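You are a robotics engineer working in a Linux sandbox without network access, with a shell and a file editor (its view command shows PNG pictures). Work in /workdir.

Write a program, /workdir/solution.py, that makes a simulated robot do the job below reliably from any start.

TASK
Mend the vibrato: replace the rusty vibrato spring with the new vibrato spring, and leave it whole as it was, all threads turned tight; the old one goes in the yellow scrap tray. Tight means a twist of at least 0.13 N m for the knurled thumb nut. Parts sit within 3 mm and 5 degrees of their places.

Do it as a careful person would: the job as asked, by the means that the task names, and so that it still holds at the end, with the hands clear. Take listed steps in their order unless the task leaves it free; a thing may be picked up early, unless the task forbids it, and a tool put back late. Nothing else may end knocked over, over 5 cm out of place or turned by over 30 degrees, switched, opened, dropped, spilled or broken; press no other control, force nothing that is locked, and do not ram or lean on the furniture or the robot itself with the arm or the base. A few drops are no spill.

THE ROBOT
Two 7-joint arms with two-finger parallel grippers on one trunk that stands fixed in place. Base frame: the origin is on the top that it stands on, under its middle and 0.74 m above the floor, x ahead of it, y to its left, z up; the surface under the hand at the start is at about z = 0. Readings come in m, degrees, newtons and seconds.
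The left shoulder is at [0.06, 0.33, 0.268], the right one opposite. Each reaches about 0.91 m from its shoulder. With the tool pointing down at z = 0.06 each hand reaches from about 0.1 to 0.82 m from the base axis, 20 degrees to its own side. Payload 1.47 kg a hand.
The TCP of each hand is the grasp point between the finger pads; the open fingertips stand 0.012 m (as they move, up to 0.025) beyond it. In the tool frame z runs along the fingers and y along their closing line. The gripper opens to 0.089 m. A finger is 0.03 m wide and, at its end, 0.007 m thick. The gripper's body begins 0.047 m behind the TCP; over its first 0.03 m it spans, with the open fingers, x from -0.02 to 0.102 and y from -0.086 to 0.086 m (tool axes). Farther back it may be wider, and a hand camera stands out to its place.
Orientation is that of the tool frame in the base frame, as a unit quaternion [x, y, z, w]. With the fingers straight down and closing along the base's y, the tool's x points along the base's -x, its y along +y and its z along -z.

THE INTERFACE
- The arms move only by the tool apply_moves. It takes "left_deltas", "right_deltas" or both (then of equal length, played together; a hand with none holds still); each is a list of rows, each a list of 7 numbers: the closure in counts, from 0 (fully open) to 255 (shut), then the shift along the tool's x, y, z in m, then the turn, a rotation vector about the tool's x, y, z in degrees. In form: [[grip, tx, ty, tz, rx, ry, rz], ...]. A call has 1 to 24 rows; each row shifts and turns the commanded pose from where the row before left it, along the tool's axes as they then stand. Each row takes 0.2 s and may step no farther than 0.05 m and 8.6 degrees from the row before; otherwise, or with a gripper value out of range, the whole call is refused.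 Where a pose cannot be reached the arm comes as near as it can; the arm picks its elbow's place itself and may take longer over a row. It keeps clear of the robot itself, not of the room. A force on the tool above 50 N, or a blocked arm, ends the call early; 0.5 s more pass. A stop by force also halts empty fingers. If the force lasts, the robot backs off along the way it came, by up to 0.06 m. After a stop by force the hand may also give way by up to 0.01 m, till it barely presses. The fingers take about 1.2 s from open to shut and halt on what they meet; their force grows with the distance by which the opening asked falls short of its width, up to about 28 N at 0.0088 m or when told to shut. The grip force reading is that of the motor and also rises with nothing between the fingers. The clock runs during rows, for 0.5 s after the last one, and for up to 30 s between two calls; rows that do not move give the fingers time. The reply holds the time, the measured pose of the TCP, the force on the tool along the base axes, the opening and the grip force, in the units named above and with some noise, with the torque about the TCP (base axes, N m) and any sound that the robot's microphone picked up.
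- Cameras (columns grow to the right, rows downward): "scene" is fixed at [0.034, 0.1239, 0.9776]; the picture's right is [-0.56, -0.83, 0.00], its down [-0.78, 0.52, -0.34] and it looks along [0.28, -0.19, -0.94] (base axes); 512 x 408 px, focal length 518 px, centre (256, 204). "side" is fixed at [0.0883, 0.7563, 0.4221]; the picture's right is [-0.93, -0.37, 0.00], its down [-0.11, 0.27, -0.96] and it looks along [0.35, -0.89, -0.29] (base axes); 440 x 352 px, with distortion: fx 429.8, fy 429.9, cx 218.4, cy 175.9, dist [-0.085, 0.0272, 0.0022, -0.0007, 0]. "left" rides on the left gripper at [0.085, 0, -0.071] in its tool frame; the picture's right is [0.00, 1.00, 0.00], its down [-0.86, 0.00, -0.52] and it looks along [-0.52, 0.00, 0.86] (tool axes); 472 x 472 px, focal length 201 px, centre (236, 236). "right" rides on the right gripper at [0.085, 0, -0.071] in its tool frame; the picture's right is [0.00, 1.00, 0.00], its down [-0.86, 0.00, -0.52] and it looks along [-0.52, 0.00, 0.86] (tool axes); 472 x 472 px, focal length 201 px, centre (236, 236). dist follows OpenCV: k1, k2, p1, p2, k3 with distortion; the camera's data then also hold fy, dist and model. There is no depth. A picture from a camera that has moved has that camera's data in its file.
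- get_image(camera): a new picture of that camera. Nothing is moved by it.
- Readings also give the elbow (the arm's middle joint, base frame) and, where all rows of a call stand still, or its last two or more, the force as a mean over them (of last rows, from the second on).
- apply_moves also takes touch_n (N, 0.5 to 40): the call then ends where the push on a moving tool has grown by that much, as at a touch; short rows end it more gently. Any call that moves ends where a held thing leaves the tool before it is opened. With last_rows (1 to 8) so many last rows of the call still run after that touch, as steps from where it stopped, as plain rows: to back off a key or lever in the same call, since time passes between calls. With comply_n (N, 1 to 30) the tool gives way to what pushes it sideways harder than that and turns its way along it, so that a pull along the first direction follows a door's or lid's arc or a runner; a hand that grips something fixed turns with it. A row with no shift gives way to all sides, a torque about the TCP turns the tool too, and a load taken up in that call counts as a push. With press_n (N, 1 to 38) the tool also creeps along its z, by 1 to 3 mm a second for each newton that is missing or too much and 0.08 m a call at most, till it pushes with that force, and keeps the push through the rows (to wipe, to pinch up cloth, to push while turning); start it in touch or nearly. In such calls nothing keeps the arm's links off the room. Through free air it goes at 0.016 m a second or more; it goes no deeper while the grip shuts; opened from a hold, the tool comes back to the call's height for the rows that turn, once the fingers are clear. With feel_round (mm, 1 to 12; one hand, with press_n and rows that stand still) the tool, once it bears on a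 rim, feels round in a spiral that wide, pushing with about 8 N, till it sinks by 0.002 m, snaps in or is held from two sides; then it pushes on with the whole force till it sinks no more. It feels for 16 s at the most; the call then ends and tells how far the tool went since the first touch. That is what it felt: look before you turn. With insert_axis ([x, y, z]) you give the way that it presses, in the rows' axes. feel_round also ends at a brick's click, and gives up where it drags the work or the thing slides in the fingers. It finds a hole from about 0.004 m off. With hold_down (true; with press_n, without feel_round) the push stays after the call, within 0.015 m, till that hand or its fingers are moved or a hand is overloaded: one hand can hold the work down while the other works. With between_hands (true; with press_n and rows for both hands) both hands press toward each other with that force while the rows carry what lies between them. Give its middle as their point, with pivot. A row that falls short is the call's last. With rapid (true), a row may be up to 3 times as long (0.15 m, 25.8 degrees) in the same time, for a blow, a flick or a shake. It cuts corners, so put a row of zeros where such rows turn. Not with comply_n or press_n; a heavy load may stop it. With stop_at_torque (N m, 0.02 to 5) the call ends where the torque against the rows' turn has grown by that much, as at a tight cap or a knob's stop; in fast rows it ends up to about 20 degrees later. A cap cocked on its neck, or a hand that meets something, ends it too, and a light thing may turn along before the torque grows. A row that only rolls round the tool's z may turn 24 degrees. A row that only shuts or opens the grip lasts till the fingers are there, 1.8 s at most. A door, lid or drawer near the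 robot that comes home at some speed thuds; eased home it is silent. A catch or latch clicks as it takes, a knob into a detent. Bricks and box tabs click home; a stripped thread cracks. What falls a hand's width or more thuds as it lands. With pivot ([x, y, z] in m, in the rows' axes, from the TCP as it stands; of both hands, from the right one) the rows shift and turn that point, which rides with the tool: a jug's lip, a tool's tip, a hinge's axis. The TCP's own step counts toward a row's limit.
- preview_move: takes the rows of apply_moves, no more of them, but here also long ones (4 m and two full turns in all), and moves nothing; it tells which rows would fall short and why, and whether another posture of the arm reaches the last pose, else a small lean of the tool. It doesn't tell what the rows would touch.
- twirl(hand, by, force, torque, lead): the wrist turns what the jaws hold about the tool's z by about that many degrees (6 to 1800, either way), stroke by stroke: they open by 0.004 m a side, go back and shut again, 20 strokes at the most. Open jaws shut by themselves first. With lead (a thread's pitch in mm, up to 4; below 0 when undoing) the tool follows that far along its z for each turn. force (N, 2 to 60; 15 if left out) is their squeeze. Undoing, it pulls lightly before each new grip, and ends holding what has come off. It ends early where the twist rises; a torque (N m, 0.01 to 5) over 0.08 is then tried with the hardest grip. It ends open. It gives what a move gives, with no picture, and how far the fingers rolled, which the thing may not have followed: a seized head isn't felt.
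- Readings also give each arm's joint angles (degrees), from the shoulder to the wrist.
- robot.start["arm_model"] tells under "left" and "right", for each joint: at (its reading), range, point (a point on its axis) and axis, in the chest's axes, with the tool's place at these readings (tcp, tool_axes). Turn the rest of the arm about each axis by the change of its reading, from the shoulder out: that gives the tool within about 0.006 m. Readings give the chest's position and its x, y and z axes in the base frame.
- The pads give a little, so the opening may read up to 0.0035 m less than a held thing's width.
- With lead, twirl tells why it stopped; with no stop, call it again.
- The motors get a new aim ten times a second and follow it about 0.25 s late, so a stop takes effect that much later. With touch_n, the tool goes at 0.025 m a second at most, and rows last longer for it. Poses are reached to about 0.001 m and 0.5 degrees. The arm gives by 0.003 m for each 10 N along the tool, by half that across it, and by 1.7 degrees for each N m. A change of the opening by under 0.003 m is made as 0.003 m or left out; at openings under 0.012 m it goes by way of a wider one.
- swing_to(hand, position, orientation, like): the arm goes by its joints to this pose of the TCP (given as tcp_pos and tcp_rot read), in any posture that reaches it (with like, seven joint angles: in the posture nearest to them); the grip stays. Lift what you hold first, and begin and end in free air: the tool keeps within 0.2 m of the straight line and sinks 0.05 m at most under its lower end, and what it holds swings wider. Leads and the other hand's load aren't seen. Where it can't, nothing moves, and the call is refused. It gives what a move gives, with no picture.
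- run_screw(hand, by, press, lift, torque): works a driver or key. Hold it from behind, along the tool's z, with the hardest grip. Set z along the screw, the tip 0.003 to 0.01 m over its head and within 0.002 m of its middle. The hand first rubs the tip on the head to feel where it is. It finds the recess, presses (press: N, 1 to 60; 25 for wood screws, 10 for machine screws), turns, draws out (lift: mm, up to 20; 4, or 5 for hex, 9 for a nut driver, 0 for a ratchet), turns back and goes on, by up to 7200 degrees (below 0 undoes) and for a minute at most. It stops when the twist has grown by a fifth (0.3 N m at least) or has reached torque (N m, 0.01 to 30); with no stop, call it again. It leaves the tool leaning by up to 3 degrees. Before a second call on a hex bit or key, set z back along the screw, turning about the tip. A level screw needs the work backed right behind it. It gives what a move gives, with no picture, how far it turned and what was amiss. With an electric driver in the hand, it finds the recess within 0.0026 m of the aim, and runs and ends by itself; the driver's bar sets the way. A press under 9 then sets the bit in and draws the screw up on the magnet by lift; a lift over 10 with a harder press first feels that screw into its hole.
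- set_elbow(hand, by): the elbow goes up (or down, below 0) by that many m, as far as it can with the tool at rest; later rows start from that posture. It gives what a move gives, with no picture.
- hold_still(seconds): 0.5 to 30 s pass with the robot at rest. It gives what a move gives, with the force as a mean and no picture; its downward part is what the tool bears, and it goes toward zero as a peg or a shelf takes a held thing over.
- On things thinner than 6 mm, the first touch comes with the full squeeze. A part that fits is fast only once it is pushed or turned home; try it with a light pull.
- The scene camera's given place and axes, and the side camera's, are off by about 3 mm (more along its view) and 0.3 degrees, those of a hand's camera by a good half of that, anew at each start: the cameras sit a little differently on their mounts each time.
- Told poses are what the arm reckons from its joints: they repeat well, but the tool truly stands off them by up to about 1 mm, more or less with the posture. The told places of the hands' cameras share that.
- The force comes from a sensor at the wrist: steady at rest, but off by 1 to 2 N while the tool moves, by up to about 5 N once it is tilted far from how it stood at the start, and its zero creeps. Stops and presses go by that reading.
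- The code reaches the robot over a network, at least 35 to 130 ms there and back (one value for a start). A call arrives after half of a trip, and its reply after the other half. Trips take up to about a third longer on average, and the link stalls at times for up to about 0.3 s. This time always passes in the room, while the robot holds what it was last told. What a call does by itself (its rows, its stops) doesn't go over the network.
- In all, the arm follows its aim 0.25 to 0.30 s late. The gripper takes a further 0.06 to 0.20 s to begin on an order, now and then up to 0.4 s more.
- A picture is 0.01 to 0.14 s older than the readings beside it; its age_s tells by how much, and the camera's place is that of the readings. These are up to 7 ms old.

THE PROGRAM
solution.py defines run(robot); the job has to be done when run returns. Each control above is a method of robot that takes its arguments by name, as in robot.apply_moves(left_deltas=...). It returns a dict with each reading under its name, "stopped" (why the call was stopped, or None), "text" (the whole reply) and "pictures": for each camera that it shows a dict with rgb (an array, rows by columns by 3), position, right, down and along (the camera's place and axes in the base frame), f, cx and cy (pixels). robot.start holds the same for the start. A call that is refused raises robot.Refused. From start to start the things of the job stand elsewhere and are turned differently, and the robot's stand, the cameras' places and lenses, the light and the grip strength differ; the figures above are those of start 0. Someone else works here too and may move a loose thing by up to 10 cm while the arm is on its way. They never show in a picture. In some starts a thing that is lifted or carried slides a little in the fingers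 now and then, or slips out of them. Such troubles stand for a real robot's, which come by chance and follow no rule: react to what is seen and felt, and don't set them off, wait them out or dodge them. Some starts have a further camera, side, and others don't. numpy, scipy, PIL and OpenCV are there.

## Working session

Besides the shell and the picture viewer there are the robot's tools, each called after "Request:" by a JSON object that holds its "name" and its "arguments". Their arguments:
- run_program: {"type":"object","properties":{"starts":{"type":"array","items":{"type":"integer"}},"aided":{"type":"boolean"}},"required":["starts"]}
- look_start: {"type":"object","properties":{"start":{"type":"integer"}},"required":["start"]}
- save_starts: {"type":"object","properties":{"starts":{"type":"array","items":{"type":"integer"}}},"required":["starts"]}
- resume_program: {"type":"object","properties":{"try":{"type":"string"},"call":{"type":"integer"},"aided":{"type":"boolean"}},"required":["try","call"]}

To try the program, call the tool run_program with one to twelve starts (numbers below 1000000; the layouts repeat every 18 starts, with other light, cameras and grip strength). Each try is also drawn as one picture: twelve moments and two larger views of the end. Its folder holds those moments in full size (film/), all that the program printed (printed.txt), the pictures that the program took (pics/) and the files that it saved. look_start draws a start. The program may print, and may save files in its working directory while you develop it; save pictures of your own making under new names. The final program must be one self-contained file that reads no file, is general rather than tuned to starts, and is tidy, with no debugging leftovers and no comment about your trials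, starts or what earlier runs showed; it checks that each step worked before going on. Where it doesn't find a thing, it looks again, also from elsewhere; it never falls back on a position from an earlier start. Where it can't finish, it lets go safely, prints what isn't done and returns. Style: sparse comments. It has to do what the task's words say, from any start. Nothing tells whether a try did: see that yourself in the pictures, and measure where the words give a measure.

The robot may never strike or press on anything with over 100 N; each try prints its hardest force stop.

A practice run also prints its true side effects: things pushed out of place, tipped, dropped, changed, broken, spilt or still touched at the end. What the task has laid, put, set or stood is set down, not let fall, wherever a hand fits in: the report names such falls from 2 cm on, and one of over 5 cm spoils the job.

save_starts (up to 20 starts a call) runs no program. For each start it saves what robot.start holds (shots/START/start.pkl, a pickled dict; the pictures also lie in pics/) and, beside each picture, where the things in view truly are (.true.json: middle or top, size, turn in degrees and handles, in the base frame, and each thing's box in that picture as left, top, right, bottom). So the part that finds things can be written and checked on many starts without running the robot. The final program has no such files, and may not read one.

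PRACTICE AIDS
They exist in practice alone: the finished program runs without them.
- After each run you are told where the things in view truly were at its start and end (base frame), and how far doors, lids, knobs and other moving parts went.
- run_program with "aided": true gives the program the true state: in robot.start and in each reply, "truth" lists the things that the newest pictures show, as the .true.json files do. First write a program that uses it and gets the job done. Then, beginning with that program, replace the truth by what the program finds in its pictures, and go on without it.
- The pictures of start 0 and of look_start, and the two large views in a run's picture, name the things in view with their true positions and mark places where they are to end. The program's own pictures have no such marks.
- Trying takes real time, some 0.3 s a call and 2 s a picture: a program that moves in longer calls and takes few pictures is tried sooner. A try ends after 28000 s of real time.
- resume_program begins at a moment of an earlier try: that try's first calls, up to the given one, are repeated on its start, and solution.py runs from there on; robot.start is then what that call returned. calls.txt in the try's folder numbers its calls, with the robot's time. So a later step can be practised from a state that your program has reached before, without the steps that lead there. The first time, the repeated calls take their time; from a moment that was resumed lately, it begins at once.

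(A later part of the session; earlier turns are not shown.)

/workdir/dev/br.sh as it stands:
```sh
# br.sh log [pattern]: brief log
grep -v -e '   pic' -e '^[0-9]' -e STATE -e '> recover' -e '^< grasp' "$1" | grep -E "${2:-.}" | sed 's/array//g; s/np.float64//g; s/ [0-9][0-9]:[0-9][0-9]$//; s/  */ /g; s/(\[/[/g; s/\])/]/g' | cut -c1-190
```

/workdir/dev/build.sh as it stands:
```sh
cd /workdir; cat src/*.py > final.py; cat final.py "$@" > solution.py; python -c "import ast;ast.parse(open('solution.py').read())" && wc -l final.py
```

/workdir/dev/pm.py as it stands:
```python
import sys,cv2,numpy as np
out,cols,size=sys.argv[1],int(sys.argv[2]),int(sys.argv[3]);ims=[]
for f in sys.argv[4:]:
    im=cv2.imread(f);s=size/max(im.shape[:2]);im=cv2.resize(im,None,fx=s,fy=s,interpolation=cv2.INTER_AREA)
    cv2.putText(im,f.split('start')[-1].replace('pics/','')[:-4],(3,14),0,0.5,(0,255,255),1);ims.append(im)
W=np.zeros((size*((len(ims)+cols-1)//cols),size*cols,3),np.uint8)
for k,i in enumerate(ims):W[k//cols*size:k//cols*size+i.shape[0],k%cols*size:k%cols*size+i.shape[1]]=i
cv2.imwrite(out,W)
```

View /workdir/v.png

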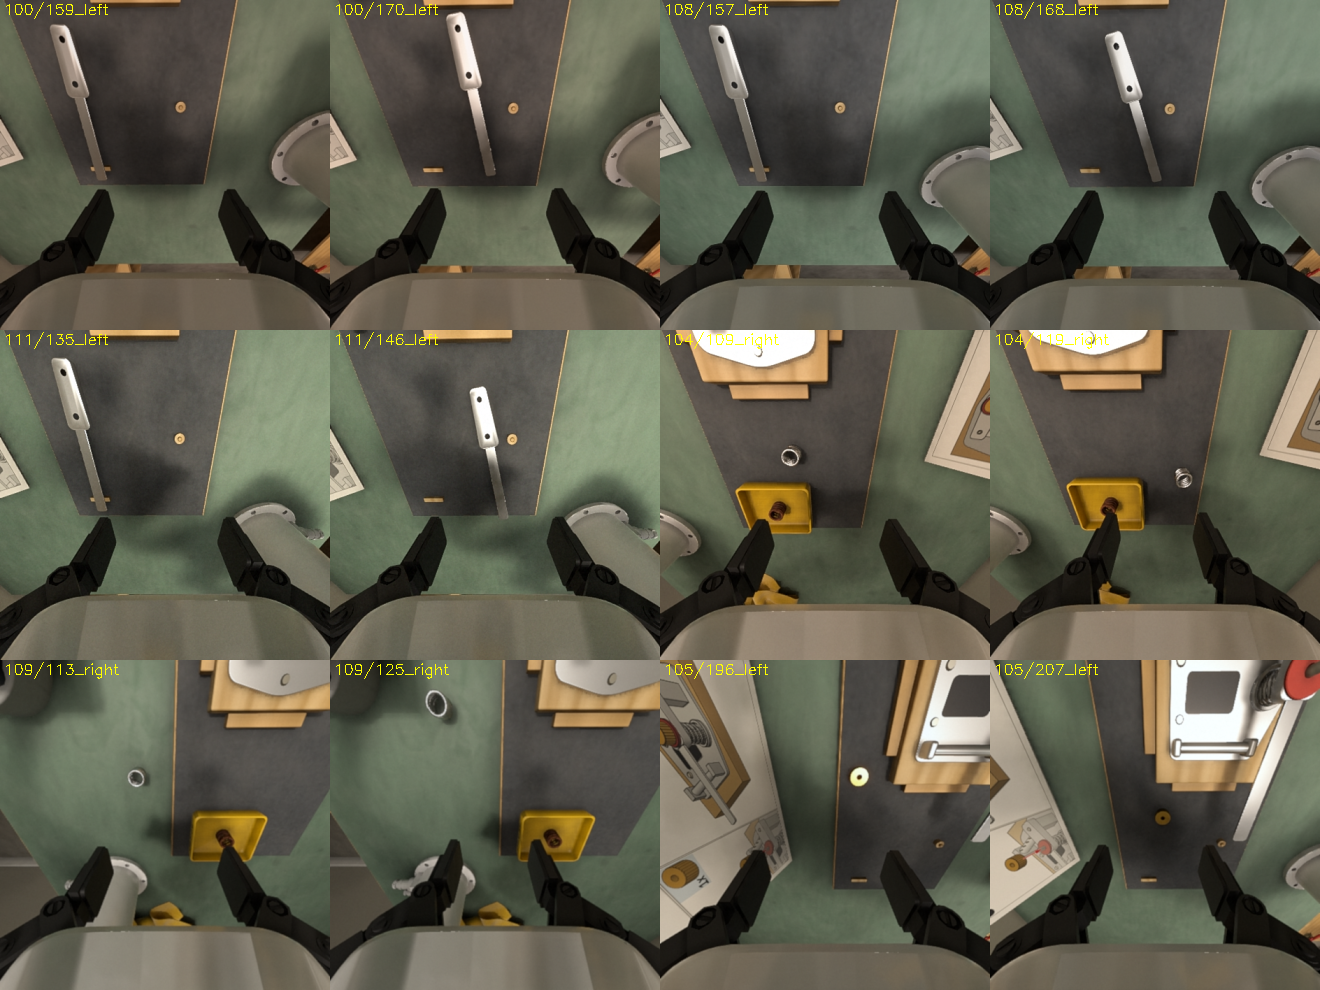

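```bash
cd /workdir && cmp solution.py dev/good_039.py
```

```text
(no output)
```

Request:
{"name": "run_program", "arguments": {"starts": [112,113,114,115,116,117,118,119,120,121,122,123]}}

```text
start 112: the program ran to its end; ended at 675 s after 239 calls; force stops 0; side effects: none; picture: runs/042_start112/film.png
truly, at the start (base frame, m): new vibrato spring middle [0.086, -0.164, 0.013], turned -6.0 degrees; vibrato arm middle [0.182, 0.073, 0.066], turned -90.0 degrees; fibre washer middle [0.182, 0.03, 0.072], turned -90.0 degrees; knurled thumb nut middle [0.182, 0.03, 0.079], turned -90.0 degrees; rusty vibrato spring middle [0.182, 0.03, 0.048], turned -90.0 degrees; scrap tray top [0.203, -0.205, 0.016], turned -90.0 degrees; vibrato leaflet middle [0.521, -0.041, 0.133], turned -91.0 degrees; vibrato tailpiece middle [0.218, 0.03, 0.048], turned -90.0 degrees; grey work board middle [0.233, 0.04, 0.012], turned -90.0 degrees; yellow scrap tray middle [0.203, -0.205, 0.024], turned -90.0 degrees
truly, at the end (base frame, m): new vibrato spring middle [0.182, 0.031, 0.048], turned -7.0 degrees; vibrato arm middle [0.181, 0.073, 0.066], turned -90.0 degrees; fibre washer middle [0.181, 0.03, 0.072], turned -89.0 degrees; knurled thumb nut middle [0.182, 0.03, 0.079], turned 76.0 degrees; rusty vibrato spring middle [0.201, -0.206, 0.029], turned -90.0 degrees; scrap tray top [0.203, -0.205, 0.016], turned -90.0 degrees; polishing cloth middle [0.096, -0.53, 0.018], its own corners [[0.03, -0.466, 0.001], [0.002, -0.546, 0.023], [0.152, -0.526, 0.001], [0.121, -0.424, 0.001]], 25% lying open; yellow scrap tray middle [0.203, -0.205, 0.024], turned -90.0 degrees
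Setback: the left hand has no way to get at the new spring.
The vibrato is mended.

start 113: the program ran to its end; ended at 631 s after 196 calls; force stops 0; side effects: none; picture: runs/042_start113/film.png
truly, at the start (base frame, m): new vibrato spring middle [0.336, -0.076, 0.025], turned 45.0 degrees; vibrato arm middle [0.282, 0.123, 0.066], turned -90.0 degrees; fibre washer middle [0.282, 0.08, 0.072], turned -90.0 degrees; knurled thumb nut middle [0.282, 0.08, 0.079], turned -90.0 degrees; rusty vibrato spring middle [0.282, 0.08, 0.048], turned -90.0 degrees; scrap tray top [0.303, -0.155, 0.016], turned -90.0 degrees; yellow scrap tray middle [0.303, -0.155, 0.024], turned -90.0 degrees; vibrato leaflet middle [0.609, 0.093, 0.133], turned -86.0 degrees; vibrato tailpiece middle [0.318, 0.08, 0.048], turned -90.0 degrees; grey work board middle [0.333, 0.09, 0.012], turned -90.0 degrees
truly, at the end (base frame, m): new vibrato spring middle [0.282, 0.081, 0.048], turned 45.0 degrees; vibrato arm middle [0.281, 0.124, 0.066], turned -90.0 degrees; fibre washer middle [0.281, 0.081, 0.072], turned -90.0 degrees; knurled thumb nut middle [0.281, 0.081, 0.079], turned 78.0 degrees; rusty vibrato spring middle [0.305, -0.155, 0.029], turned -90.0 degrees; scrap tray top [0.303, -0.155, 0.016], turned -90.0 degrees; polishing cloth middle [0.196, -0.48, 0.018], its own corners [[0.13, -0.416, 0.001], [0.102, -0.496, 0.023], [0.252, -0.476, 0.001], [0.221, -0.374, 0.001]], 25% lying open; yellow scrap tray middle [0.303, -0.155, 0.024], turned -90.0 degrees; folded red t-shirt middle [0.172, -0.742, 0.029], turned -89.0 degrees; folded red t-shirt middle [0.179, -0.739, 0.009], turned -91.0 degrees
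The vibrato is mended.

start 114: the program ran to its end; ended at 708 s after 226 calls; force stops 0; side effects: none; picture: runs/042_start114/film.png
truly, at the start (base frame, m): new vibrato spring middle [0.21, -0.14, 0.013], turned 62.0 degrees; vibrato arm middle [0.282, 0.073, 0.066], turned -90.0 degrees; fibre washer middle [0.282, 0.03, 0.072], turned -90.0 degrees; knurled thumb nut middle [0.282, 0.03, 0.079], turned -90.0 degrees; rusty vibrato spring middle [0.282, 0.03, 0.048], turned -90.0 degrees; scrap tray top [0.303, -0.205, 0.016], turned -90.0 degrees; vibrato leaflet middle [0.605, 0.07, 0.133], turned -94.0 degrees; yellow scrap tray middle [0.303, -0.205, 0.024], turned -90.0 degrees; vibrato tailpiece middle [0.318, 0.03, 0.048], turned -90.0 degrees; grey work board middle [0.333, 0.04, 0.012], turned -90.0 degrees; polishing cloth middle [0.196, -0.53, 0.018], its own corners [[0.13, -0.466, 0.001], [0.102, -0.546, 0.023], [0.252, -0.526, 0.001], [0.221, -0.424, 0.001]], 25% lying open
truly, at the end (base frame, m): new vibrato spring middle [0.28, 0.031, 0.048], turned 64.0 degrees; vibrato arm middle [0.281, 0.074, 0.066], turned -90.0 degrees; fibre washer middle [0.281, 0.03, 0.072], turned -90.0 degrees; knurled thumb nut middle [0.281, 0.031, 0.079], turned 76.0 degrees; rusty vibrato spring middle [0.304, -0.205, 0.029], turned -90.0 degrees; scrap tray top [0.303, -0.204, 0.016], turned -90.0 degrees; polishing cloth middle [0.196, -0.53, 0.018], its own corners [[0.13, -0.466, 0.001], [0.102, -0.546, 0.023], [0.252, -0.526, 0.001], [0.221, -0.424, 0.001]], 25% lying open; yellow scrap tray middle [0.303, -0.204, 0.024], turned -90.0 degrees
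Setback: the grip missed the new spring.
The vibrato is mended.

start 115: the program ran to its end; ended at 694 s after 229 calls; force stops 0; side effects: none; picture: runs/042_start115/film.png
truly, at the start (base frame, m): new vibrato spring middle [0.178, -0.085, 0.013], turned -14.0 degrees; vibrato arm middle [0.282, 0.123, 0.066], turned -90.0 degrees; fibre washer middle [0.282, 0.08, 0.072], turned -90.0 degrees; knurled thumb nut middle [0.282, 0.08, 0.079], turned -90.0 degrees; rusty vibrato spring middle [0.282, 0.08, 0.048], turned -90.0 degrees; scrap tray top [0.303, -0.155, 0.016], turned -90.0 degrees; yellow scrap tray middle [0.303, -0.155, 0.024], turned -90.0 degrees; vibrato leaflet middle [0.608, 0.081, 0.133], turned -85.0 degrees; vibrato tailpiece middle [0.318, 0.08, 0.048], turned -90.0 degrees; grey work board middle [0.333, 0.09, 0.012], turned -90.0 degrees
truly, at the end (base frame, m): new vibrato spring middle [0.281, 0.082, 0.048], turned -16.0 degrees; vibrato arm middle [0.283, 0.125, 0.066], turned -92.0 degrees; fibre washer middle [0.282, 0.082, 0.072], turned 171.0 degrees; knurled thumb nut middle [0.281, 0.081, 0.079], turned 46.0 degrees; rusty vibrato spring middle [0.304, -0.154, 0.029], turned -91.0 degrees; scrap tray top [0.303, -0.154, 0.016], turned -90.0 degrees; polishing cloth middle [0.196, -0.48, 0.018], its own corners [[0.13, -0.416, 0.001], [0.102, -0.496, 0.023], [0.252, -0.476, 0.001], [0.221, -0.374, 0.001]], 25% lying open; yellow scrap tray middle [0.303, -0.154, 0.024], turned -90.0 degrees; folded red t-shirt middle [0.172, -0.742, 0.029], turned -89.0 degrees; folded red t-shirt middle [0.179, -0.739, 0.009], turned -91.0 degrees
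Setback: the grip missed the vibrato arm.
Setback: the vibrato arm slipped out of the fingers.
The vibrato is mended.

start 116: the program ran to its end; ended at 632 s after 202 calls; force stops 0; side effects: none; picture: runs/042_start116/film.png
truly, at the start (base frame, m): new vibrato spring middle [0.259, -0.066, 0.025], turned -64.0 degrees; vibrato arm middle [0.282, 0.123, 0.066], turned -90.0 degrees; fibre washer middle [0.282, 0.08, 0.072], turned -90.0 degrees; knurled thumb nut middle [0.282, 0.08, 0.079], turned -90.0 degrees; rusty vibrato spring middle [0.282, 0.08, 0.048], turned -90.0 degrees; scrap tray top [0.264, -0.16, 0.016], turned -37.0 degrees; yellow scrap tray middle [0.264, -0.16, 0.024], turned -37.0 degrees; vibrato leaflet middle [0.615, -0.026, 0.133], turned -88.0 degrees; vibrato tailpiece middle [0.318, 0.08, 0.048], turned -90.0 degrees; grey work board middle [0.333, 0.09, 0.012], turned -90.0 degrees
truly, at the end (base frame, m): new vibrato spring middle [0.282, 0.08, 0.048], turned -64.0 degrees; vibrato arm middle [0.281, 0.123, 0.066], turned -90.0 degrees; fibre washer middle [0.281, 0.08, 0.072], turned -91.0 degrees; knurled thumb nut middle [0.281, 0.08, 0.079], turned 76.0 degrees; rusty vibrato spring middle [0.265, -0.16, 0.029], turned -91.0 degrees; scrap tray top [0.264, -0.16, 0.016], turned -37.0 degrees; polishing cloth middle [0.196, -0.48, 0.018], its own corners [[0.13, -0.416, 0.001], [0.102, -0.496, 0.023], [0.252, -0.476, 0.001], [0.221, -0.374, 0.001]], 25% lying open; yellow scrap tray middle [0.264, -0.16, 0.024], turned -37.0 degrees; folded red t-shirt middle [0.172, -0.742, 0.029], turned -89.0 degrees; folded red t-shirt middle [0.179, -0.739, 0.009], turned -91.0 degrees
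The vibrato is mended.

start 117: the program ran to its end; ended at 691 s after 216 calls; force stops 0; side effects: none; picture: runs/042_start117/film.png
truly, at the start (base frame, m): new vibrato spring middle [0.202, -0.096, 0.013], turned 15.0 degrees; vibrato arm middle [0.282, 0.123, 0.066], turned -90.0 degrees; fibre washer middle [0.282, 0.08, 0.072], turned -90.0 degrees; knurled thumb nut middle [0.282, 0.08, 0.079], turned -90.0 degrees; rusty vibrato spring middle [0.282, 0.08, 0.048], turned -90.0 degrees; scrap tray top [0.315, -0.151, 0.016], turned -77.0 degrees; yellow scrap tray middle [0.315, -0.151, 0.024], turned -77.0 degrees; vibrato leaflet middle [0.609, 0.009, 0.133], turned -95.0 degrees; vibrato tailpiece middle [0.318, 0.08, 0.048], turned -90.0 degrees; grey work board middle [0.333, 0.09, 0.012], turned -90.0 degrees
truly, at the end (base frame, m): new vibrato spring middle [0.282, 0.082, 0.048], turned 109.0 degrees; vibrato arm middle [0.282, 0.124, 0.066], turned -91.0 degrees; fibre washer middle [0.282, 0.081, 0.072], turned -90.0 degrees; knurled thumb nut middle [0.281, 0.081, 0.079], turned 77.0 degrees; rusty vibrato spring middle [0.315, -0.15, 0.029], turned -90.0 degrees; scrap tray top [0.315, -0.151, 0.016], turned -77.0 degrees; polishing cloth middle [0.196, -0.48, 0.018], its own corners [[0.13, -0.416, 0.001], [0.102, -0.496, 0.023], [0.252, -0.476, 0.001], [0.221, -0.374, 0.001]], 25% lying open; yellow scrap tray middle [0.315, -0.151, 0.024], turned -77.0 degrees; folded red t-shirt middle [0.172, -0.742, 0.029], turned -89.0 degrees; folded red t-shirt middle [0.179, -0.739, 0.009], turned -91.0 degrees
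The vibrato is mended.

start 118: the program ran to its end; ended at 661 s after 216 calls; force stops 0; side effects: none; picture: runs/042_start118/film.png
truly, at the start (base frame, m): new vibrato spring middle [0.193, -0.119, 0.011], turned 90.0 degrees; vibrato arm middle [0.282, 0.123, 0.066], turned -90.0 degrees; fibre washer middle [0.282, 0.08, 0.072], turned -90.0 degrees; knurled thumb nut middle [0.282, 0.08, 0.079], turned -90.0 degrees; rusty vibrato spring middle [0.282, 0.08, 0.048], turned -90.0 degrees; scrap tray top [0.303, -0.155, 0.016], turned -90.0 degrees; yellow scrap tray middle [0.303, -0.155, 0.024], turned -90.0 degrees; vibrato tailpiece middle [0.318, 0.08, 0.048], turned -90.0 degrees; vibrato leaflet middle [0.612, 0.127, 0.133], turned -91.0 degrees; grey work board middle [0.333, 0.09, 0.012], turned -90.0 degrees
truly, at the end (base frame, m): new vibrato spring middle [0.282, 0.08, 0.048], turned 164.0 degrees; vibrato arm middle [0.282, 0.123, 0.066], turned -90.0 degrees; fibre washer middle [0.282, 0.08, 0.072], turned -90.0 degrees; knurled thumb nut middle [0.282, 0.08, 0.079], turned 77.0 degrees; rusty vibrato spring middle [0.304, -0.155, 0.029], turned -90.0 degrees; scrap tray top [0.303, -0.155, 0.016], turned -90.0 degrees; polishing cloth middle [0.196, -0.48, 0.018], its own corners [[0.13, -0.416, 0.001], [0.101, -0.496, 0.023], [0.252, -0.476, 0.001], [0.221, -0.374, 0.001]], 25% lying open; yellow scrap tray middle [0.303, -0.155, 0.024], turned -90.0 degrees; folded red t-shirt middle [0.172, -0.742, 0.029], turned -89.0 degrees; folded red t-shirt middle [0.179, -0.739, 0.009], turned -91.0 degrees
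The vibrato is mended.

start 119: the program ran to its end; ended at 659 s after 217 calls; force stops 0; side effects: none; picture: runs/042_start119/film.png
truly, at the start (base frame, m): new vibrato spring middle [0.211, -0.093, 0.013], turned -34.0 degrees; vibrato arm middle [0.282, 0.123, 0.066], turned -90.0 degrees; fibre washer middle [0.282, 0.08, 0.072], turned -90.0 degrees; knurled thumb nut middle [0.282, 0.08, 0.079], turned -90.0 degrees; rusty vibrato spring middle [0.282, 0.08, 0.048], turned -90.0 degrees; scrap tray top [0.303, -0.155, 0.016], turned -90.0 degrees; vibrato leaflet middle [0.602, 0.119, 0.133], turned -81.0 degrees; vibrato tailpiece middle [0.318, 0.08, 0.048], turned -90.0 degrees; grey work board middle [0.333, 0.09, 0.012], turned -90.0 degrees; yellow scrap tray middle [0.303, -0.155, 0.024], turned -90.0 degrees
truly, at the end (base frame, m): new vibrato spring middle [0.281, 0.08, 0.048], turned 57.0 degrees; vibrato arm middle [0.282, 0.123, 0.066], turned -90.0 degrees; fibre washer middle [0.282, 0.079, 0.072], turned -90.0 degrees; knurled thumb nut middle [0.282, 0.079, 0.079], turned 77.0 degrees; rusty vibrato spring middle [0.304, -0.154, 0.029], turned -90.0 degrees; scrap tray top [0.303, -0.155, 0.016], turned -90.0 degrees; polishing cloth middle [0.196, -0.48, 0.018], its own corners [[0.13, -0.416, 0.001], [0.102, -0.496, 0.023], [0.252, -0.476, 0.001], [0.221, -0.374, 0.001]], 25% lying open; yellow scrap tray middle [0.303, -0.155, 0.024], turned -90.0 degrees; folded red t-shirt middle [0.172, -0.742, 0.029], turned -89.0 degrees; folded red t-shirt middle [0.179, -0.739, 0.009], turned -91.0 degrees
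The vibrato is mended.

start 120: the program ran to its end; ended at 405 s after 239 calls; force stops 0; side effects: none; picture: runs/042_start120/film.png
truly, at the start (base frame, m): new vibrato spring middle [0.194, -0.117, 0.013], turned -28.0 degrees; vibrato arm middle [0.282, 0.123, 0.066], turned -90.0 degrees; fibre washer middle [0.282, 0.08, 0.072], turned -90.0 degrees; knurled thumb nut middle [0.282, 0.08, 0.079], turned -90.0 degrees; rusty vibrato spring middle [0.282, 0.08, 0.048], turned -90.0 degrees; scrap tray top [0.303, -0.155, 0.016], turned -90.0 degrees; yellow scrap tray middle [0.303, -0.155, 0.024], turned -90.0 degrees; vibrato leaflet middle [0.616, 0.095, 0.133], turned -89.0 degrees; vibrato tailpiece middle [0.318, 0.08, 0.048], turned -90.0 degrees; grey work board middle [0.333, 0.09, 0.012], turned -90.0 degrees
truly, at the end (base frame, m): new vibrato spring middle [0.194, -0.117, 0.013], turned -28.0 degrees; vibrato arm middle [0.282, 0.124, 0.066], turned -90.0 degrees; fibre washer middle [0.282, 0.08, 0.073], turned -90.0 degrees; knurled thumb nut middle [0.332, 0.108, 0.04], turned -118.0 degrees; rusty vibrato spring middle [0.282, 0.081, 0.049], turned -90.0 degrees; scrap tray top [0.303, -0.155, 0.016], turned -90.0 degrees; polishing cloth middle [0.196, -0.48, 0.018], its own corners [[0.13, -0.416, 0.001], [0.101, -0.496, 0.023], [0.252, -0.476, 0.001], [0.221, -0.374, 0.001]], 25% lying open; yellow scrap tray middle [0.303, -0.155, 0.024], turned -90.0 degrees; folded red t-shirt middle [0.172, -0.742, 0.029], turned -89.0 degrees; folded red t-shirt middle [0.179, -0.739, 0.009], turned -91.0 degrees
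Setback: the thumb nut slipped out of the fingers.
Setback: the fingers met something on their way to the thumb nut.
Setback: the fingers met something on their way to the thumb nut.
Setback: the fingers met something on their way to the thumb nut.
Setback: the left hand has no way to get at the thumb nut.
Setback: the right hand has no way to get at the thumb nut.
Setback: the left hand has no way to get at the thumb nut.
Setback: the right hand has no way to get at the thumb nut.
Setback: the left hand has no way to get at the thumb nut.
Setback: the right hand has no way to get at the thumb nut.
Not done: put the rusty spring in the tray, fit the new spring, fit the vibrato arm, fit the washer, fit the thumb nut.

start 121: the program ran to its end; ended at 727 s after 240 calls; force stops 0; side effects: none; picture: runs/042_start121/film.png
truly, at the start (base frame, m): new vibrato spring middle [0.233, -0.084, 0.025], turned -43.0 degrees; vibrato arm middle [0.282, 0.123, 0.066], turned -90.0 degrees; fibre washer middle [0.282, 0.08, 0.072], turned -90.0 degrees; knurled thumb nut middle [0.282, 0.08, 0.079], turned -90.0 degrees; rusty vibrato spring middle [0.282, 0.08, 0.048], turned -90.0 degrees; scrap tray top [0.303, -0.155, 0.016], turned -90.0 degrees; vibrato tailpiece middle [0.318, 0.08, 0.048], turned -90.0 degrees; yellow scrap tray middle [0.303, -0.155, 0.024], turned -90.0 degrees; grey work board middle [0.333, 0.09, 0.012], turned -90.0 degrees; vibrato leaflet middle [0.603, -0.011, 0.133], turned -88.0 degrees
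truly, at the end (base frame, m): new vibrato spring middle [0.283, 0.081, 0.048], turned -43.0 degrees; vibrato arm middle [0.282, 0.124, 0.066], turned -91.0 degrees; fibre washer middle [0.282, 0.08, 0.072], turned -91.0 degrees; knurled thumb nut middle [0.282, 0.081, 0.079], turned 77.0 degrees; rusty vibrato spring middle [0.304, -0.154, 0.029], turned -103.0 degrees; scrap tray top [0.303, -0.155, 0.016], turned -90.0 degrees; polishing cloth middle [0.196, -0.48, 0.018], its own corners [[0.13, -0.416, 0.001], [0.102, -0.496, 0.023], [0.252, -0.476, 0.001], [0.221, -0.374, 0.001]], 25% lying open; yellow scrap tray middle [0.303, -0.155, 0.024], turned -90.0 degrees; folded red t-shirt middle [0.172, -0.742, 0.029], turned -89.0 degrees; folded red t-shirt middle [0.179, -0.739, 0.009], turned -91.0 degrees
Setback: the vibrato arm slipped out of the fingers.
The vibrato is mended.

start 122: the program ran to its end; ended at 662 s after 198 calls; force stops 0; side effects: none; picture: runs/042_start122/film.png
truly, at the start (base frame, m): new vibrato spring middle [0.334, -0.171, 0.025], turned 41.0 degrees; vibrato arm middle [0.282, 0.023, 0.066], turned -90.0 degrees; fibre washer middle [0.282, -0.02, 0.072], turned -90.0 degrees; knurled thumb nut middle [0.282, -0.02, 0.079], turned -90.0 degrees; rusty vibrato spring middle [0.282, -0.02, 0.048], turned -90.0 degrees; scrap tray top [0.303, -0.255, 0.016], turned -90.0 degrees; vibrato tailpiece middle [0.318, -0.02, 0.048], turned -90.0 degrees; grey work board middle [0.333, -0.01, 0.012], turned -90.0 degrees; vibrato leaflet middle [0.615, 0.024, 0.133], turned -91.0 degrees; yellow scrap tray middle [0.303, -0.255, 0.024], turned -90.0 degrees
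truly, at the end (base frame, m): new vibrato spring middle [0.281, -0.02, 0.048], turned 42.0 degrees; vibrato arm middle [0.282, 0.024, 0.066], turned -91.0 degrees; fibre washer middle [0.281, -0.019, 0.072], turned -90.0 degrees; knurled thumb nut middle [0.282, -0.02, 0.079], turned -105.0 degrees; rusty vibrato spring middle [0.304, -0.256, 0.029], turned -80.0 degrees; scrap tray top [0.303, -0.255, 0.016], turned -90.0 degrees; polishing cloth middle [0.196, -0.58, 0.018], its own corners [[0.13, -0.516, 0.001], [0.102, -0.596, 0.023], [0.252, -0.576, 0.001], [0.221, -0.474, 0.001]], 25% lying open; yellow scrap tray middle [0.303, -0.255, 0.024], turned -90.0 degrees
The vibrato is mended.

start 123: the program ran to its end; ended at 657 s after 200 calls; force stops 0; side effects: none; picture: runs/042_start123/film.png
truly, at the start (base frame, m): new vibrato spring middle [0.273, -0.065, 0.025], turned -90.0 degrees; vibrato arm middle [0.282, 0.123, 0.066], turned -90.0 degrees; fibre washer middle [0.282, 0.08, 0.072], turned -90.0 degrees; knurled thumb nut middle [0.282, 0.08, 0.079], turned -90.0 degrees; rusty vibrato spring middle [0.282, 0.08, 0.048], turned -90.0 degrees; scrap tray top [0.258, -0.163, 0.016], turned -116.0 degrees; vibrato leaflet middle [0.625, 0.103, 0.133], turned -88.0 degrees; vibrato tailpiece middle [0.318, 0.08, 0.048], turned -90.0 degrees; grey work board middle [0.333, 0.09, 0.012], turned -90.0 degrees; yellow scrap tray middle [0.258, -0.163, 0.024], turned -116.0 degrees
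truly, at the end (base frame, m): new vibrato spring middle [0.282, 0.083, 0.048], turned -90.0 degrees; vibrato arm middle [0.281, 0.126, 0.066], turned -91.0 degrees; fibre washer middle [0.281, 0.082, 0.072], turned -92.0 degrees; knurled thumb nut middle [0.281, 0.082, 0.079], turned 76.0 degrees; rusty vibrato spring middle [0.257, -0.16, 0.029], turned -80.0 degrees; scrap tray top [0.258, -0.161, 0.016], turned -116.0 degrees; polishing cloth middle [0.196, -0.48, 0.018], its own corners [[0.13, -0.416, 0.001], [0.102, -0.496, 0.023], [0.252, -0.476, 0.001], [0.221, -0.374, 0.001]], 25% lying open; yellow scrap tray middle [0.258, -0.161, 0.024], turned -116.0 degrees; folded red t-shirt middle [0.172, -0.742, 0.029], turned -89.0 degrees; folded red t-shirt middle [0.179, -0.739, 0.009], turned -91.0 degrees
The vibrato is mended.
```

```bash
cd /workdir && ls runs/042_start120/pics | grep png | sed 's/.png//' | tr '\n' ' '; sed -n 28,75p runs/042_start120/calls.txt | tr '\n' ';'; R=runs/042_start120/pics; python dev/pm.py v.png 3 472 $(ls $R/*left.png $R/*right.png | sort | awk -F/ '$NF>"040"' | head -6)
```

```text
000_left 000_right 000_scene 000_side 004_scene 006_left 009_left 011_left 014_left 019_right 022_right 025_right 030_scene 032_left 048_left 050_left 052_left 055_left 065_right 067_right 069_right 079_right 081_right 083_right 093_left 095_left 098_left 100_left 102_scene 104_left 106_left 108_left 111_right 115_left 118_left 121_left 142_right 146_right 166_left 168_left 190_right 193_right 213_left 215_left 237_right 240_right 28 50.2 s apply_moves;29 52.4 s apply_moves;30 126.5 s twirl;31 200.8 s twirl;32 231.2 s twirl;33 232.0 s apply_moves;34 233.5 s apply_moves;35 233.5 s preview_move;36 236.6 s apply_moves;37 240.5 s apply_moves;38 240.6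 s get_image;39 241.8 s apply_moves;40 241.9 s get_image;41 243.3 s apply_moves;42 243.4 s get_image;43 244.4 s apply_moves;44 244.5 s get_image;45 244.8 s preview_move;46 246.0 s apply_moves;47 248.8 s apply_moves;48 250.5 s apply_moves;49 251.7 s apply_moves;50 252.5 s apply_moves;51 256.0 s apply_moves;52 260.2 s apply_moves;53 260.3 s get_image;54 262.3 s apply_moves;55 262.4 s get_image;56 263.8 s apply_moves;57 263.9 s get_image;58 264.6 s preview_move;59 270.1 s apply_moves;60 270.9 s apply_moves;61 273.7 s apply_moves;62 275.8 s apply_moves;63 277.2 s apply_moves;64 282.7 s apply_moves;65 283.5 s apply_moves;66 283.6 s get_image;67 284.7 s apply_moves;68 284.8 s get_image;69 286.3 s apply_moves;70 286.3 s get_image;71 287.2 s preview_move;72 288.7 s apply_moves;73 291.5 s apply_moves;74 293.5 s apply_moves;75 294.9 s apply_moves;
```

View /workdir/v.png

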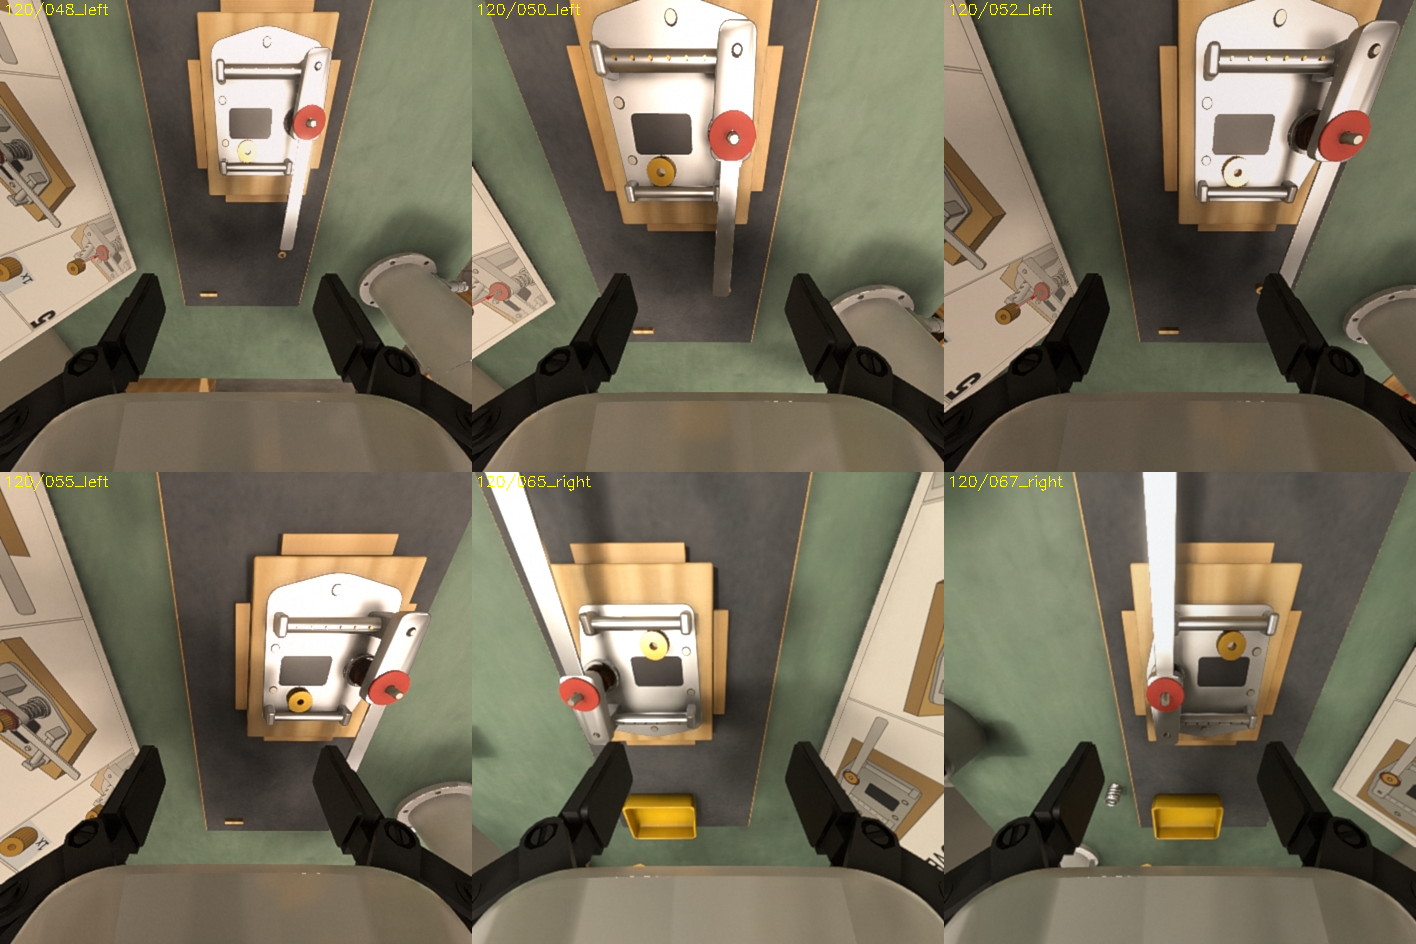

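```bash
cd /workdir && sh dev/build.sh dev/tail.py
```

```text
1387 final.py
```

Request:
{"name": "run_program", "arguments": {"starts": [120], "aided": true}}

```text
start 120: the program ran to its end; ended at 540 s after 349 calls; force stops 0; side effects: none; picture: runs/043_start120/film.png
truly, at the start (base frame, m): new vibrato spring middle [0.194, -0.117, 0.013], turned -28.0 degrees; vibrato arm middle [0.282, 0.123, 0.066], turned -90.0 degrees; fibre washer middle [0.282, 0.08, 0.072], turned -90.0 degrees; knurled thumb nut middle [0.282, 0.08, 0.079], turned -90.0 degrees; rusty vibrato spring middle [0.282, 0.08, 0.048], turned -90.0 degrees; scrap tray top [0.303, -0.155, 0.016], turned -90.0 degrees; yellow scrap tray middle [0.303, -0.155, 0.024], turned -90.0 degrees; vibrato leaflet middle [0.616, 0.095, 0.133], turned -89.0 degrees; vibrato tailpiece middle [0.318, 0.08, 0.048], turned -90.0 degrees; grey work board middle [0.333, 0.09, 0.012], turned -90.0 degrees
truly, at the end (base frame, m): new vibrato spring middle [0.194, -0.117, 0.013], turned -28.0 degrees; vibrato arm middle [0.392, 0.279, 0.017], turned -90.0 degrees; fibre washer middle [0.417, 0.152, 0.014], turned -91.0 degrees; knurled thumb nut middle [0.311, 0.102, 0.04], turned -105.0 degrees; rusty vibrato spring middle [0.282, 0.081, 0.049], turned -90.0 degrees; scrap tray top [0.303, -0.155, 0.016], turned -90.0 degrees; polishing cloth middle [0.196, -0.48, 0.018], its own corners [[0.13, -0.416, 0.001], [0.101, -0.496, 0.023], [0.252, -0.476, 0.001], [0.221, -0.374, 0.001]], 25% lying open; yellow scrap tray middle [0.303, -0.155, 0.024], turned -90.0 degrees; folded red t-shirt middle [0.172, -0.742, 0.029], turned -89.0 degrees; folded red t-shirt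 middle [0.179, -0.739, 0.009], turned -91.0 degrees
236 Setback: the thumb nut slipped out of the fingers.
254 Setback: the fingers met something on their way to the thumb nut.
275 Setback: the fingers met something on their way to the thumb nut.
340 Setback: the fingers met something on their way to the thumb nut.
403 Setback: the grip missed the thumb nut.
418 Setback: the right hand has no way to get at the thumb nut.
433 Setback: the left hand has no way to get at the thumb nut.
446 Setback: the right hand has no way to get at the thumb nut.
457 Setback: the left hand has no way to get at the thumb nut.
469 Setback: the right hand has no way to get at the thumb nut.
490 Setback: the left hand has no way to get at the thumb nut.
514 Setback: the grip missed the thumb nut.
533 Setback: the fingers met something on their way to the thumb nut.
540 Not done: put the rusty spring in the tray, fit the new spring, fit the vibrato arm, fit the washer, fit the thumb nut.
```

```bash
cd /workdir && awk '/slipped/{f=1} f' runs/043_start120/log.txt | grep -E "^< (inspect|choose)|PRINT|TOUCH|^> take|STATE" | sed 's/array//g; s/np.float64//g; s/  */ /g' | cut -c1-150; grep preview runs/043_start120/log.txt | cut -d'(' -f2 | cut -c1-60 | sed 's/[0-9.]\+/N/g' | sort | uniq -c
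```

```text
PRINT Setback: the thumb nut slipped out of the fingers.
STATE 36
< inspect S([0.3116 0.1029 0.0395] lean 0 head 0.0 q 0.76) ('truth', (([0.311, 0.102, 0.04 ]), -105.0, 180), 'err', ([ 0.6, 0.9, -0.5]))
< choose P([0.3116 0.1029 0.0605] 180 0) 
49 l 254.2 apply 10 {'touch_n': 3.0} [0.3117, 0.1031, 0.0729] Fz 0.1 op 0.0333 J [23, -8, 19, 155, 5, 32, 38] stopped in row 6 (left hand): TOUCH; the
PRINT Setback: the fingers met something on their way to the thumb nut.
STATE 50
< inspect S([0.3108 0.1019 0.0395] lean 0 head 0.0 q 0.80) ('truth', (([0.311, 0.102, 0.04 ]), -105.0, 180), 'err', ([-0.2, -0.1, -0.5]))
< choose P([0.3178 0.102 0.0605] -180 0) 
62 r 274.9 apply 10 {'touch_n': 3.0} [0.3176, 0.1023, 0.0727] Fz 1.2 op 0.034 J [-82, -24, 140, 119, 22, 43, 42] stopped in row 6 (right hand): TOUCH;
PRINT Setback: the fingers met something on their way to the thumb nut.
STATE 63
> take_from_stud right washer 41:20
< choose P([0.4162 0.1517 0.0336] -90 0) 
74 r 296.1 apply 16 {'touch_n': 3.0} [0.4166, 0.1516, 0.0375] Fz 0.7 op 0.0255 J [-102, -42, 150, 94, 25, 49, -51] stopped in row 7 (right hand): TOUC
STATE 76
> take_from_stud left vibrato arm 41:45
< choose P([0.392 0.2356 0.0376] 90 0) 
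90 l 326.9 apply 16 {'touch_n': 3.0} [0.3923, 0.2356, 0.0375] Fz -0.1 op 0.022 J [38, 0, -22, 154, 0, 25, -73] stopped in row 9 (left hand): TOUCH; th
STATE 92
< inspect S([0.3115 0.1028 0.0395] lean 0 head 0.0 q 0.74) ('truth', (([0.311, 0.102, 0.04 ]), -105.0, 180), 'err', ([ 0.5, 0.8, -0.5]))
< choose P([0.3115 0.1045 0.0616] 90 14) 
102 l 340.4 apply 10 {'touch_n': 3.0} [0.3111, 0.1044, 0.0727] Fz 0.2 op 0.034 J [45, -1, 1, 146, -12, 46, -33] stopped in row 6 (left hand): TOUCH; t
PRINT Setback: the fingers met something on their way to the thumb nut.
STATE 103
< inspect S([0.3115 0.1029 0.0395] lean 0 head 0.0 q 0.72) ('truth', (([0.311, 0.102, 0.04 ]), -105.0, 180), 'err', ([ 0.5, 0.9, -0.5]))
< inspect None ('truth', (([0.311, 0.102, 0.04 ]), -105.0, 180), 'err', None)
< inspect S([ 0.2211 -0.3887 0.0119] lean 36 head -123.4 q 0.70) ('truth', (([0.311, 0.102, 0.04 ]), -105.0, 180), 'err', ([ -89.9, -490.7, -28. ]))
< choose P([ 0.2277 -0.3788 0.0306] 57 -14) 
PRINT Setback: the grip missed the thumb nut.
STATE 159
< inspect S([ 0.1871 -0.4086 0.0237] lean 28 head -141.8 q 0.68) ('truth', (([0.311, 0.102, 0.04 ]), -105.0, 180), 'err', ([-123.9, -510.6, -16.3]))
PRINT Setback: the right hand has no way to get at the thumb nut.
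STATE 183
< inspect S([ 0.1895 -0.4205 0.0243] lean 0 head 0.0 q 0.69) ('truth', (([0.311, 0.102, 0.04 ]), -105.0, 180), 'err', ([-121.5, -522.5, -15.7]))
PRINT Setback: the left hand has no way to get at the thumb nut.
STATE 209
< inspect S([ 0.1834 -0.4115 0.0133] lean 0 head 0.0 q 0.69) ('truth', (([0.311, 0.102, 0.04 ]), -105.0, 180), 'err', ([-127.6, -513.5, -26.7]))
PRINT Setback: the right hand has no way to get at the thumb nut.
STATE 233
< inspect S([ 0.2022 -0.3959 0.0107] lean 0 head 0.0 q 0.72) ('truth', (([0.311, 0.102, 0.04 ]), -105.0, 180), 'err', ([-108.8, -497.9, -29.3]))
PRINT Setback: the left hand has no way to get at the thumb nut.
STATE 255
< inspect S([ 0.1832 -0.4112 0.0136] lean 0 head 0.0 q 0.68) ('truth', (([0.311, 0.102, 0.04 ]), -105.0, 180), 'err', ([-127.8, -513.2, -26.4]))
PRINT Setback: the right hand has no way to get at the thumb nut.
STATE 279
< inspect None ('truth', (([0.311, 0.102, 0.04 ]), -105.0, 180), 'err', None)
< inspect S([ 0.2248 -0.3917 0.0055] lean 0 head 0.0 q 0.74) ('truth', (([0.311, 0.102, 0.04 ]), -105.0, 180), 'err', ([ -86.2, -493.7, -34.5]))
PRINT Setback: the left hand has no way to get at the thumb nut.
STATE 311
< inspect S([ 0.2235 -0.3845 0.011 ] lean 84 head 42.0 q 0.70) ('truth', (([0.311, 0.102, 0.04 ]), -105.0, 180), 'err', ([ -87.5, -486.5, -29. ]))
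< choose P([ 0.234 -0.375 0.03 ] -138 9) 
PRINT Setback: the grip missed the thumb nut.
STATE 325
< inspect S([ 0.2193 -0.3863 0.0055] lean 0 head 0.0 q 0.69) ('truth', (([0.311, 0.102, 0.04 ]), -105.0, 180), 'err', ([ -91.7, -488.3, -34.5]))
< choose P([ 0.2175 -0.3863 0.0276] -180 14) 
PRINT Setback: the fingers met something on their way to the thumb nut.
STATE 346
PRINT Not done: put the rusty spring in the tray, fit the new spring, fit the vibrato arm, fit the washer, fit the thumb nut.
     51 row N: the arm would meet the other arm; short by N m an
      8 row N: the arm would meet the other arm; short by N m and
     53 row N: the arm would meet the robot's body; short by N m
      5 row N: the arm would meet the robot's body; short by N m 
```

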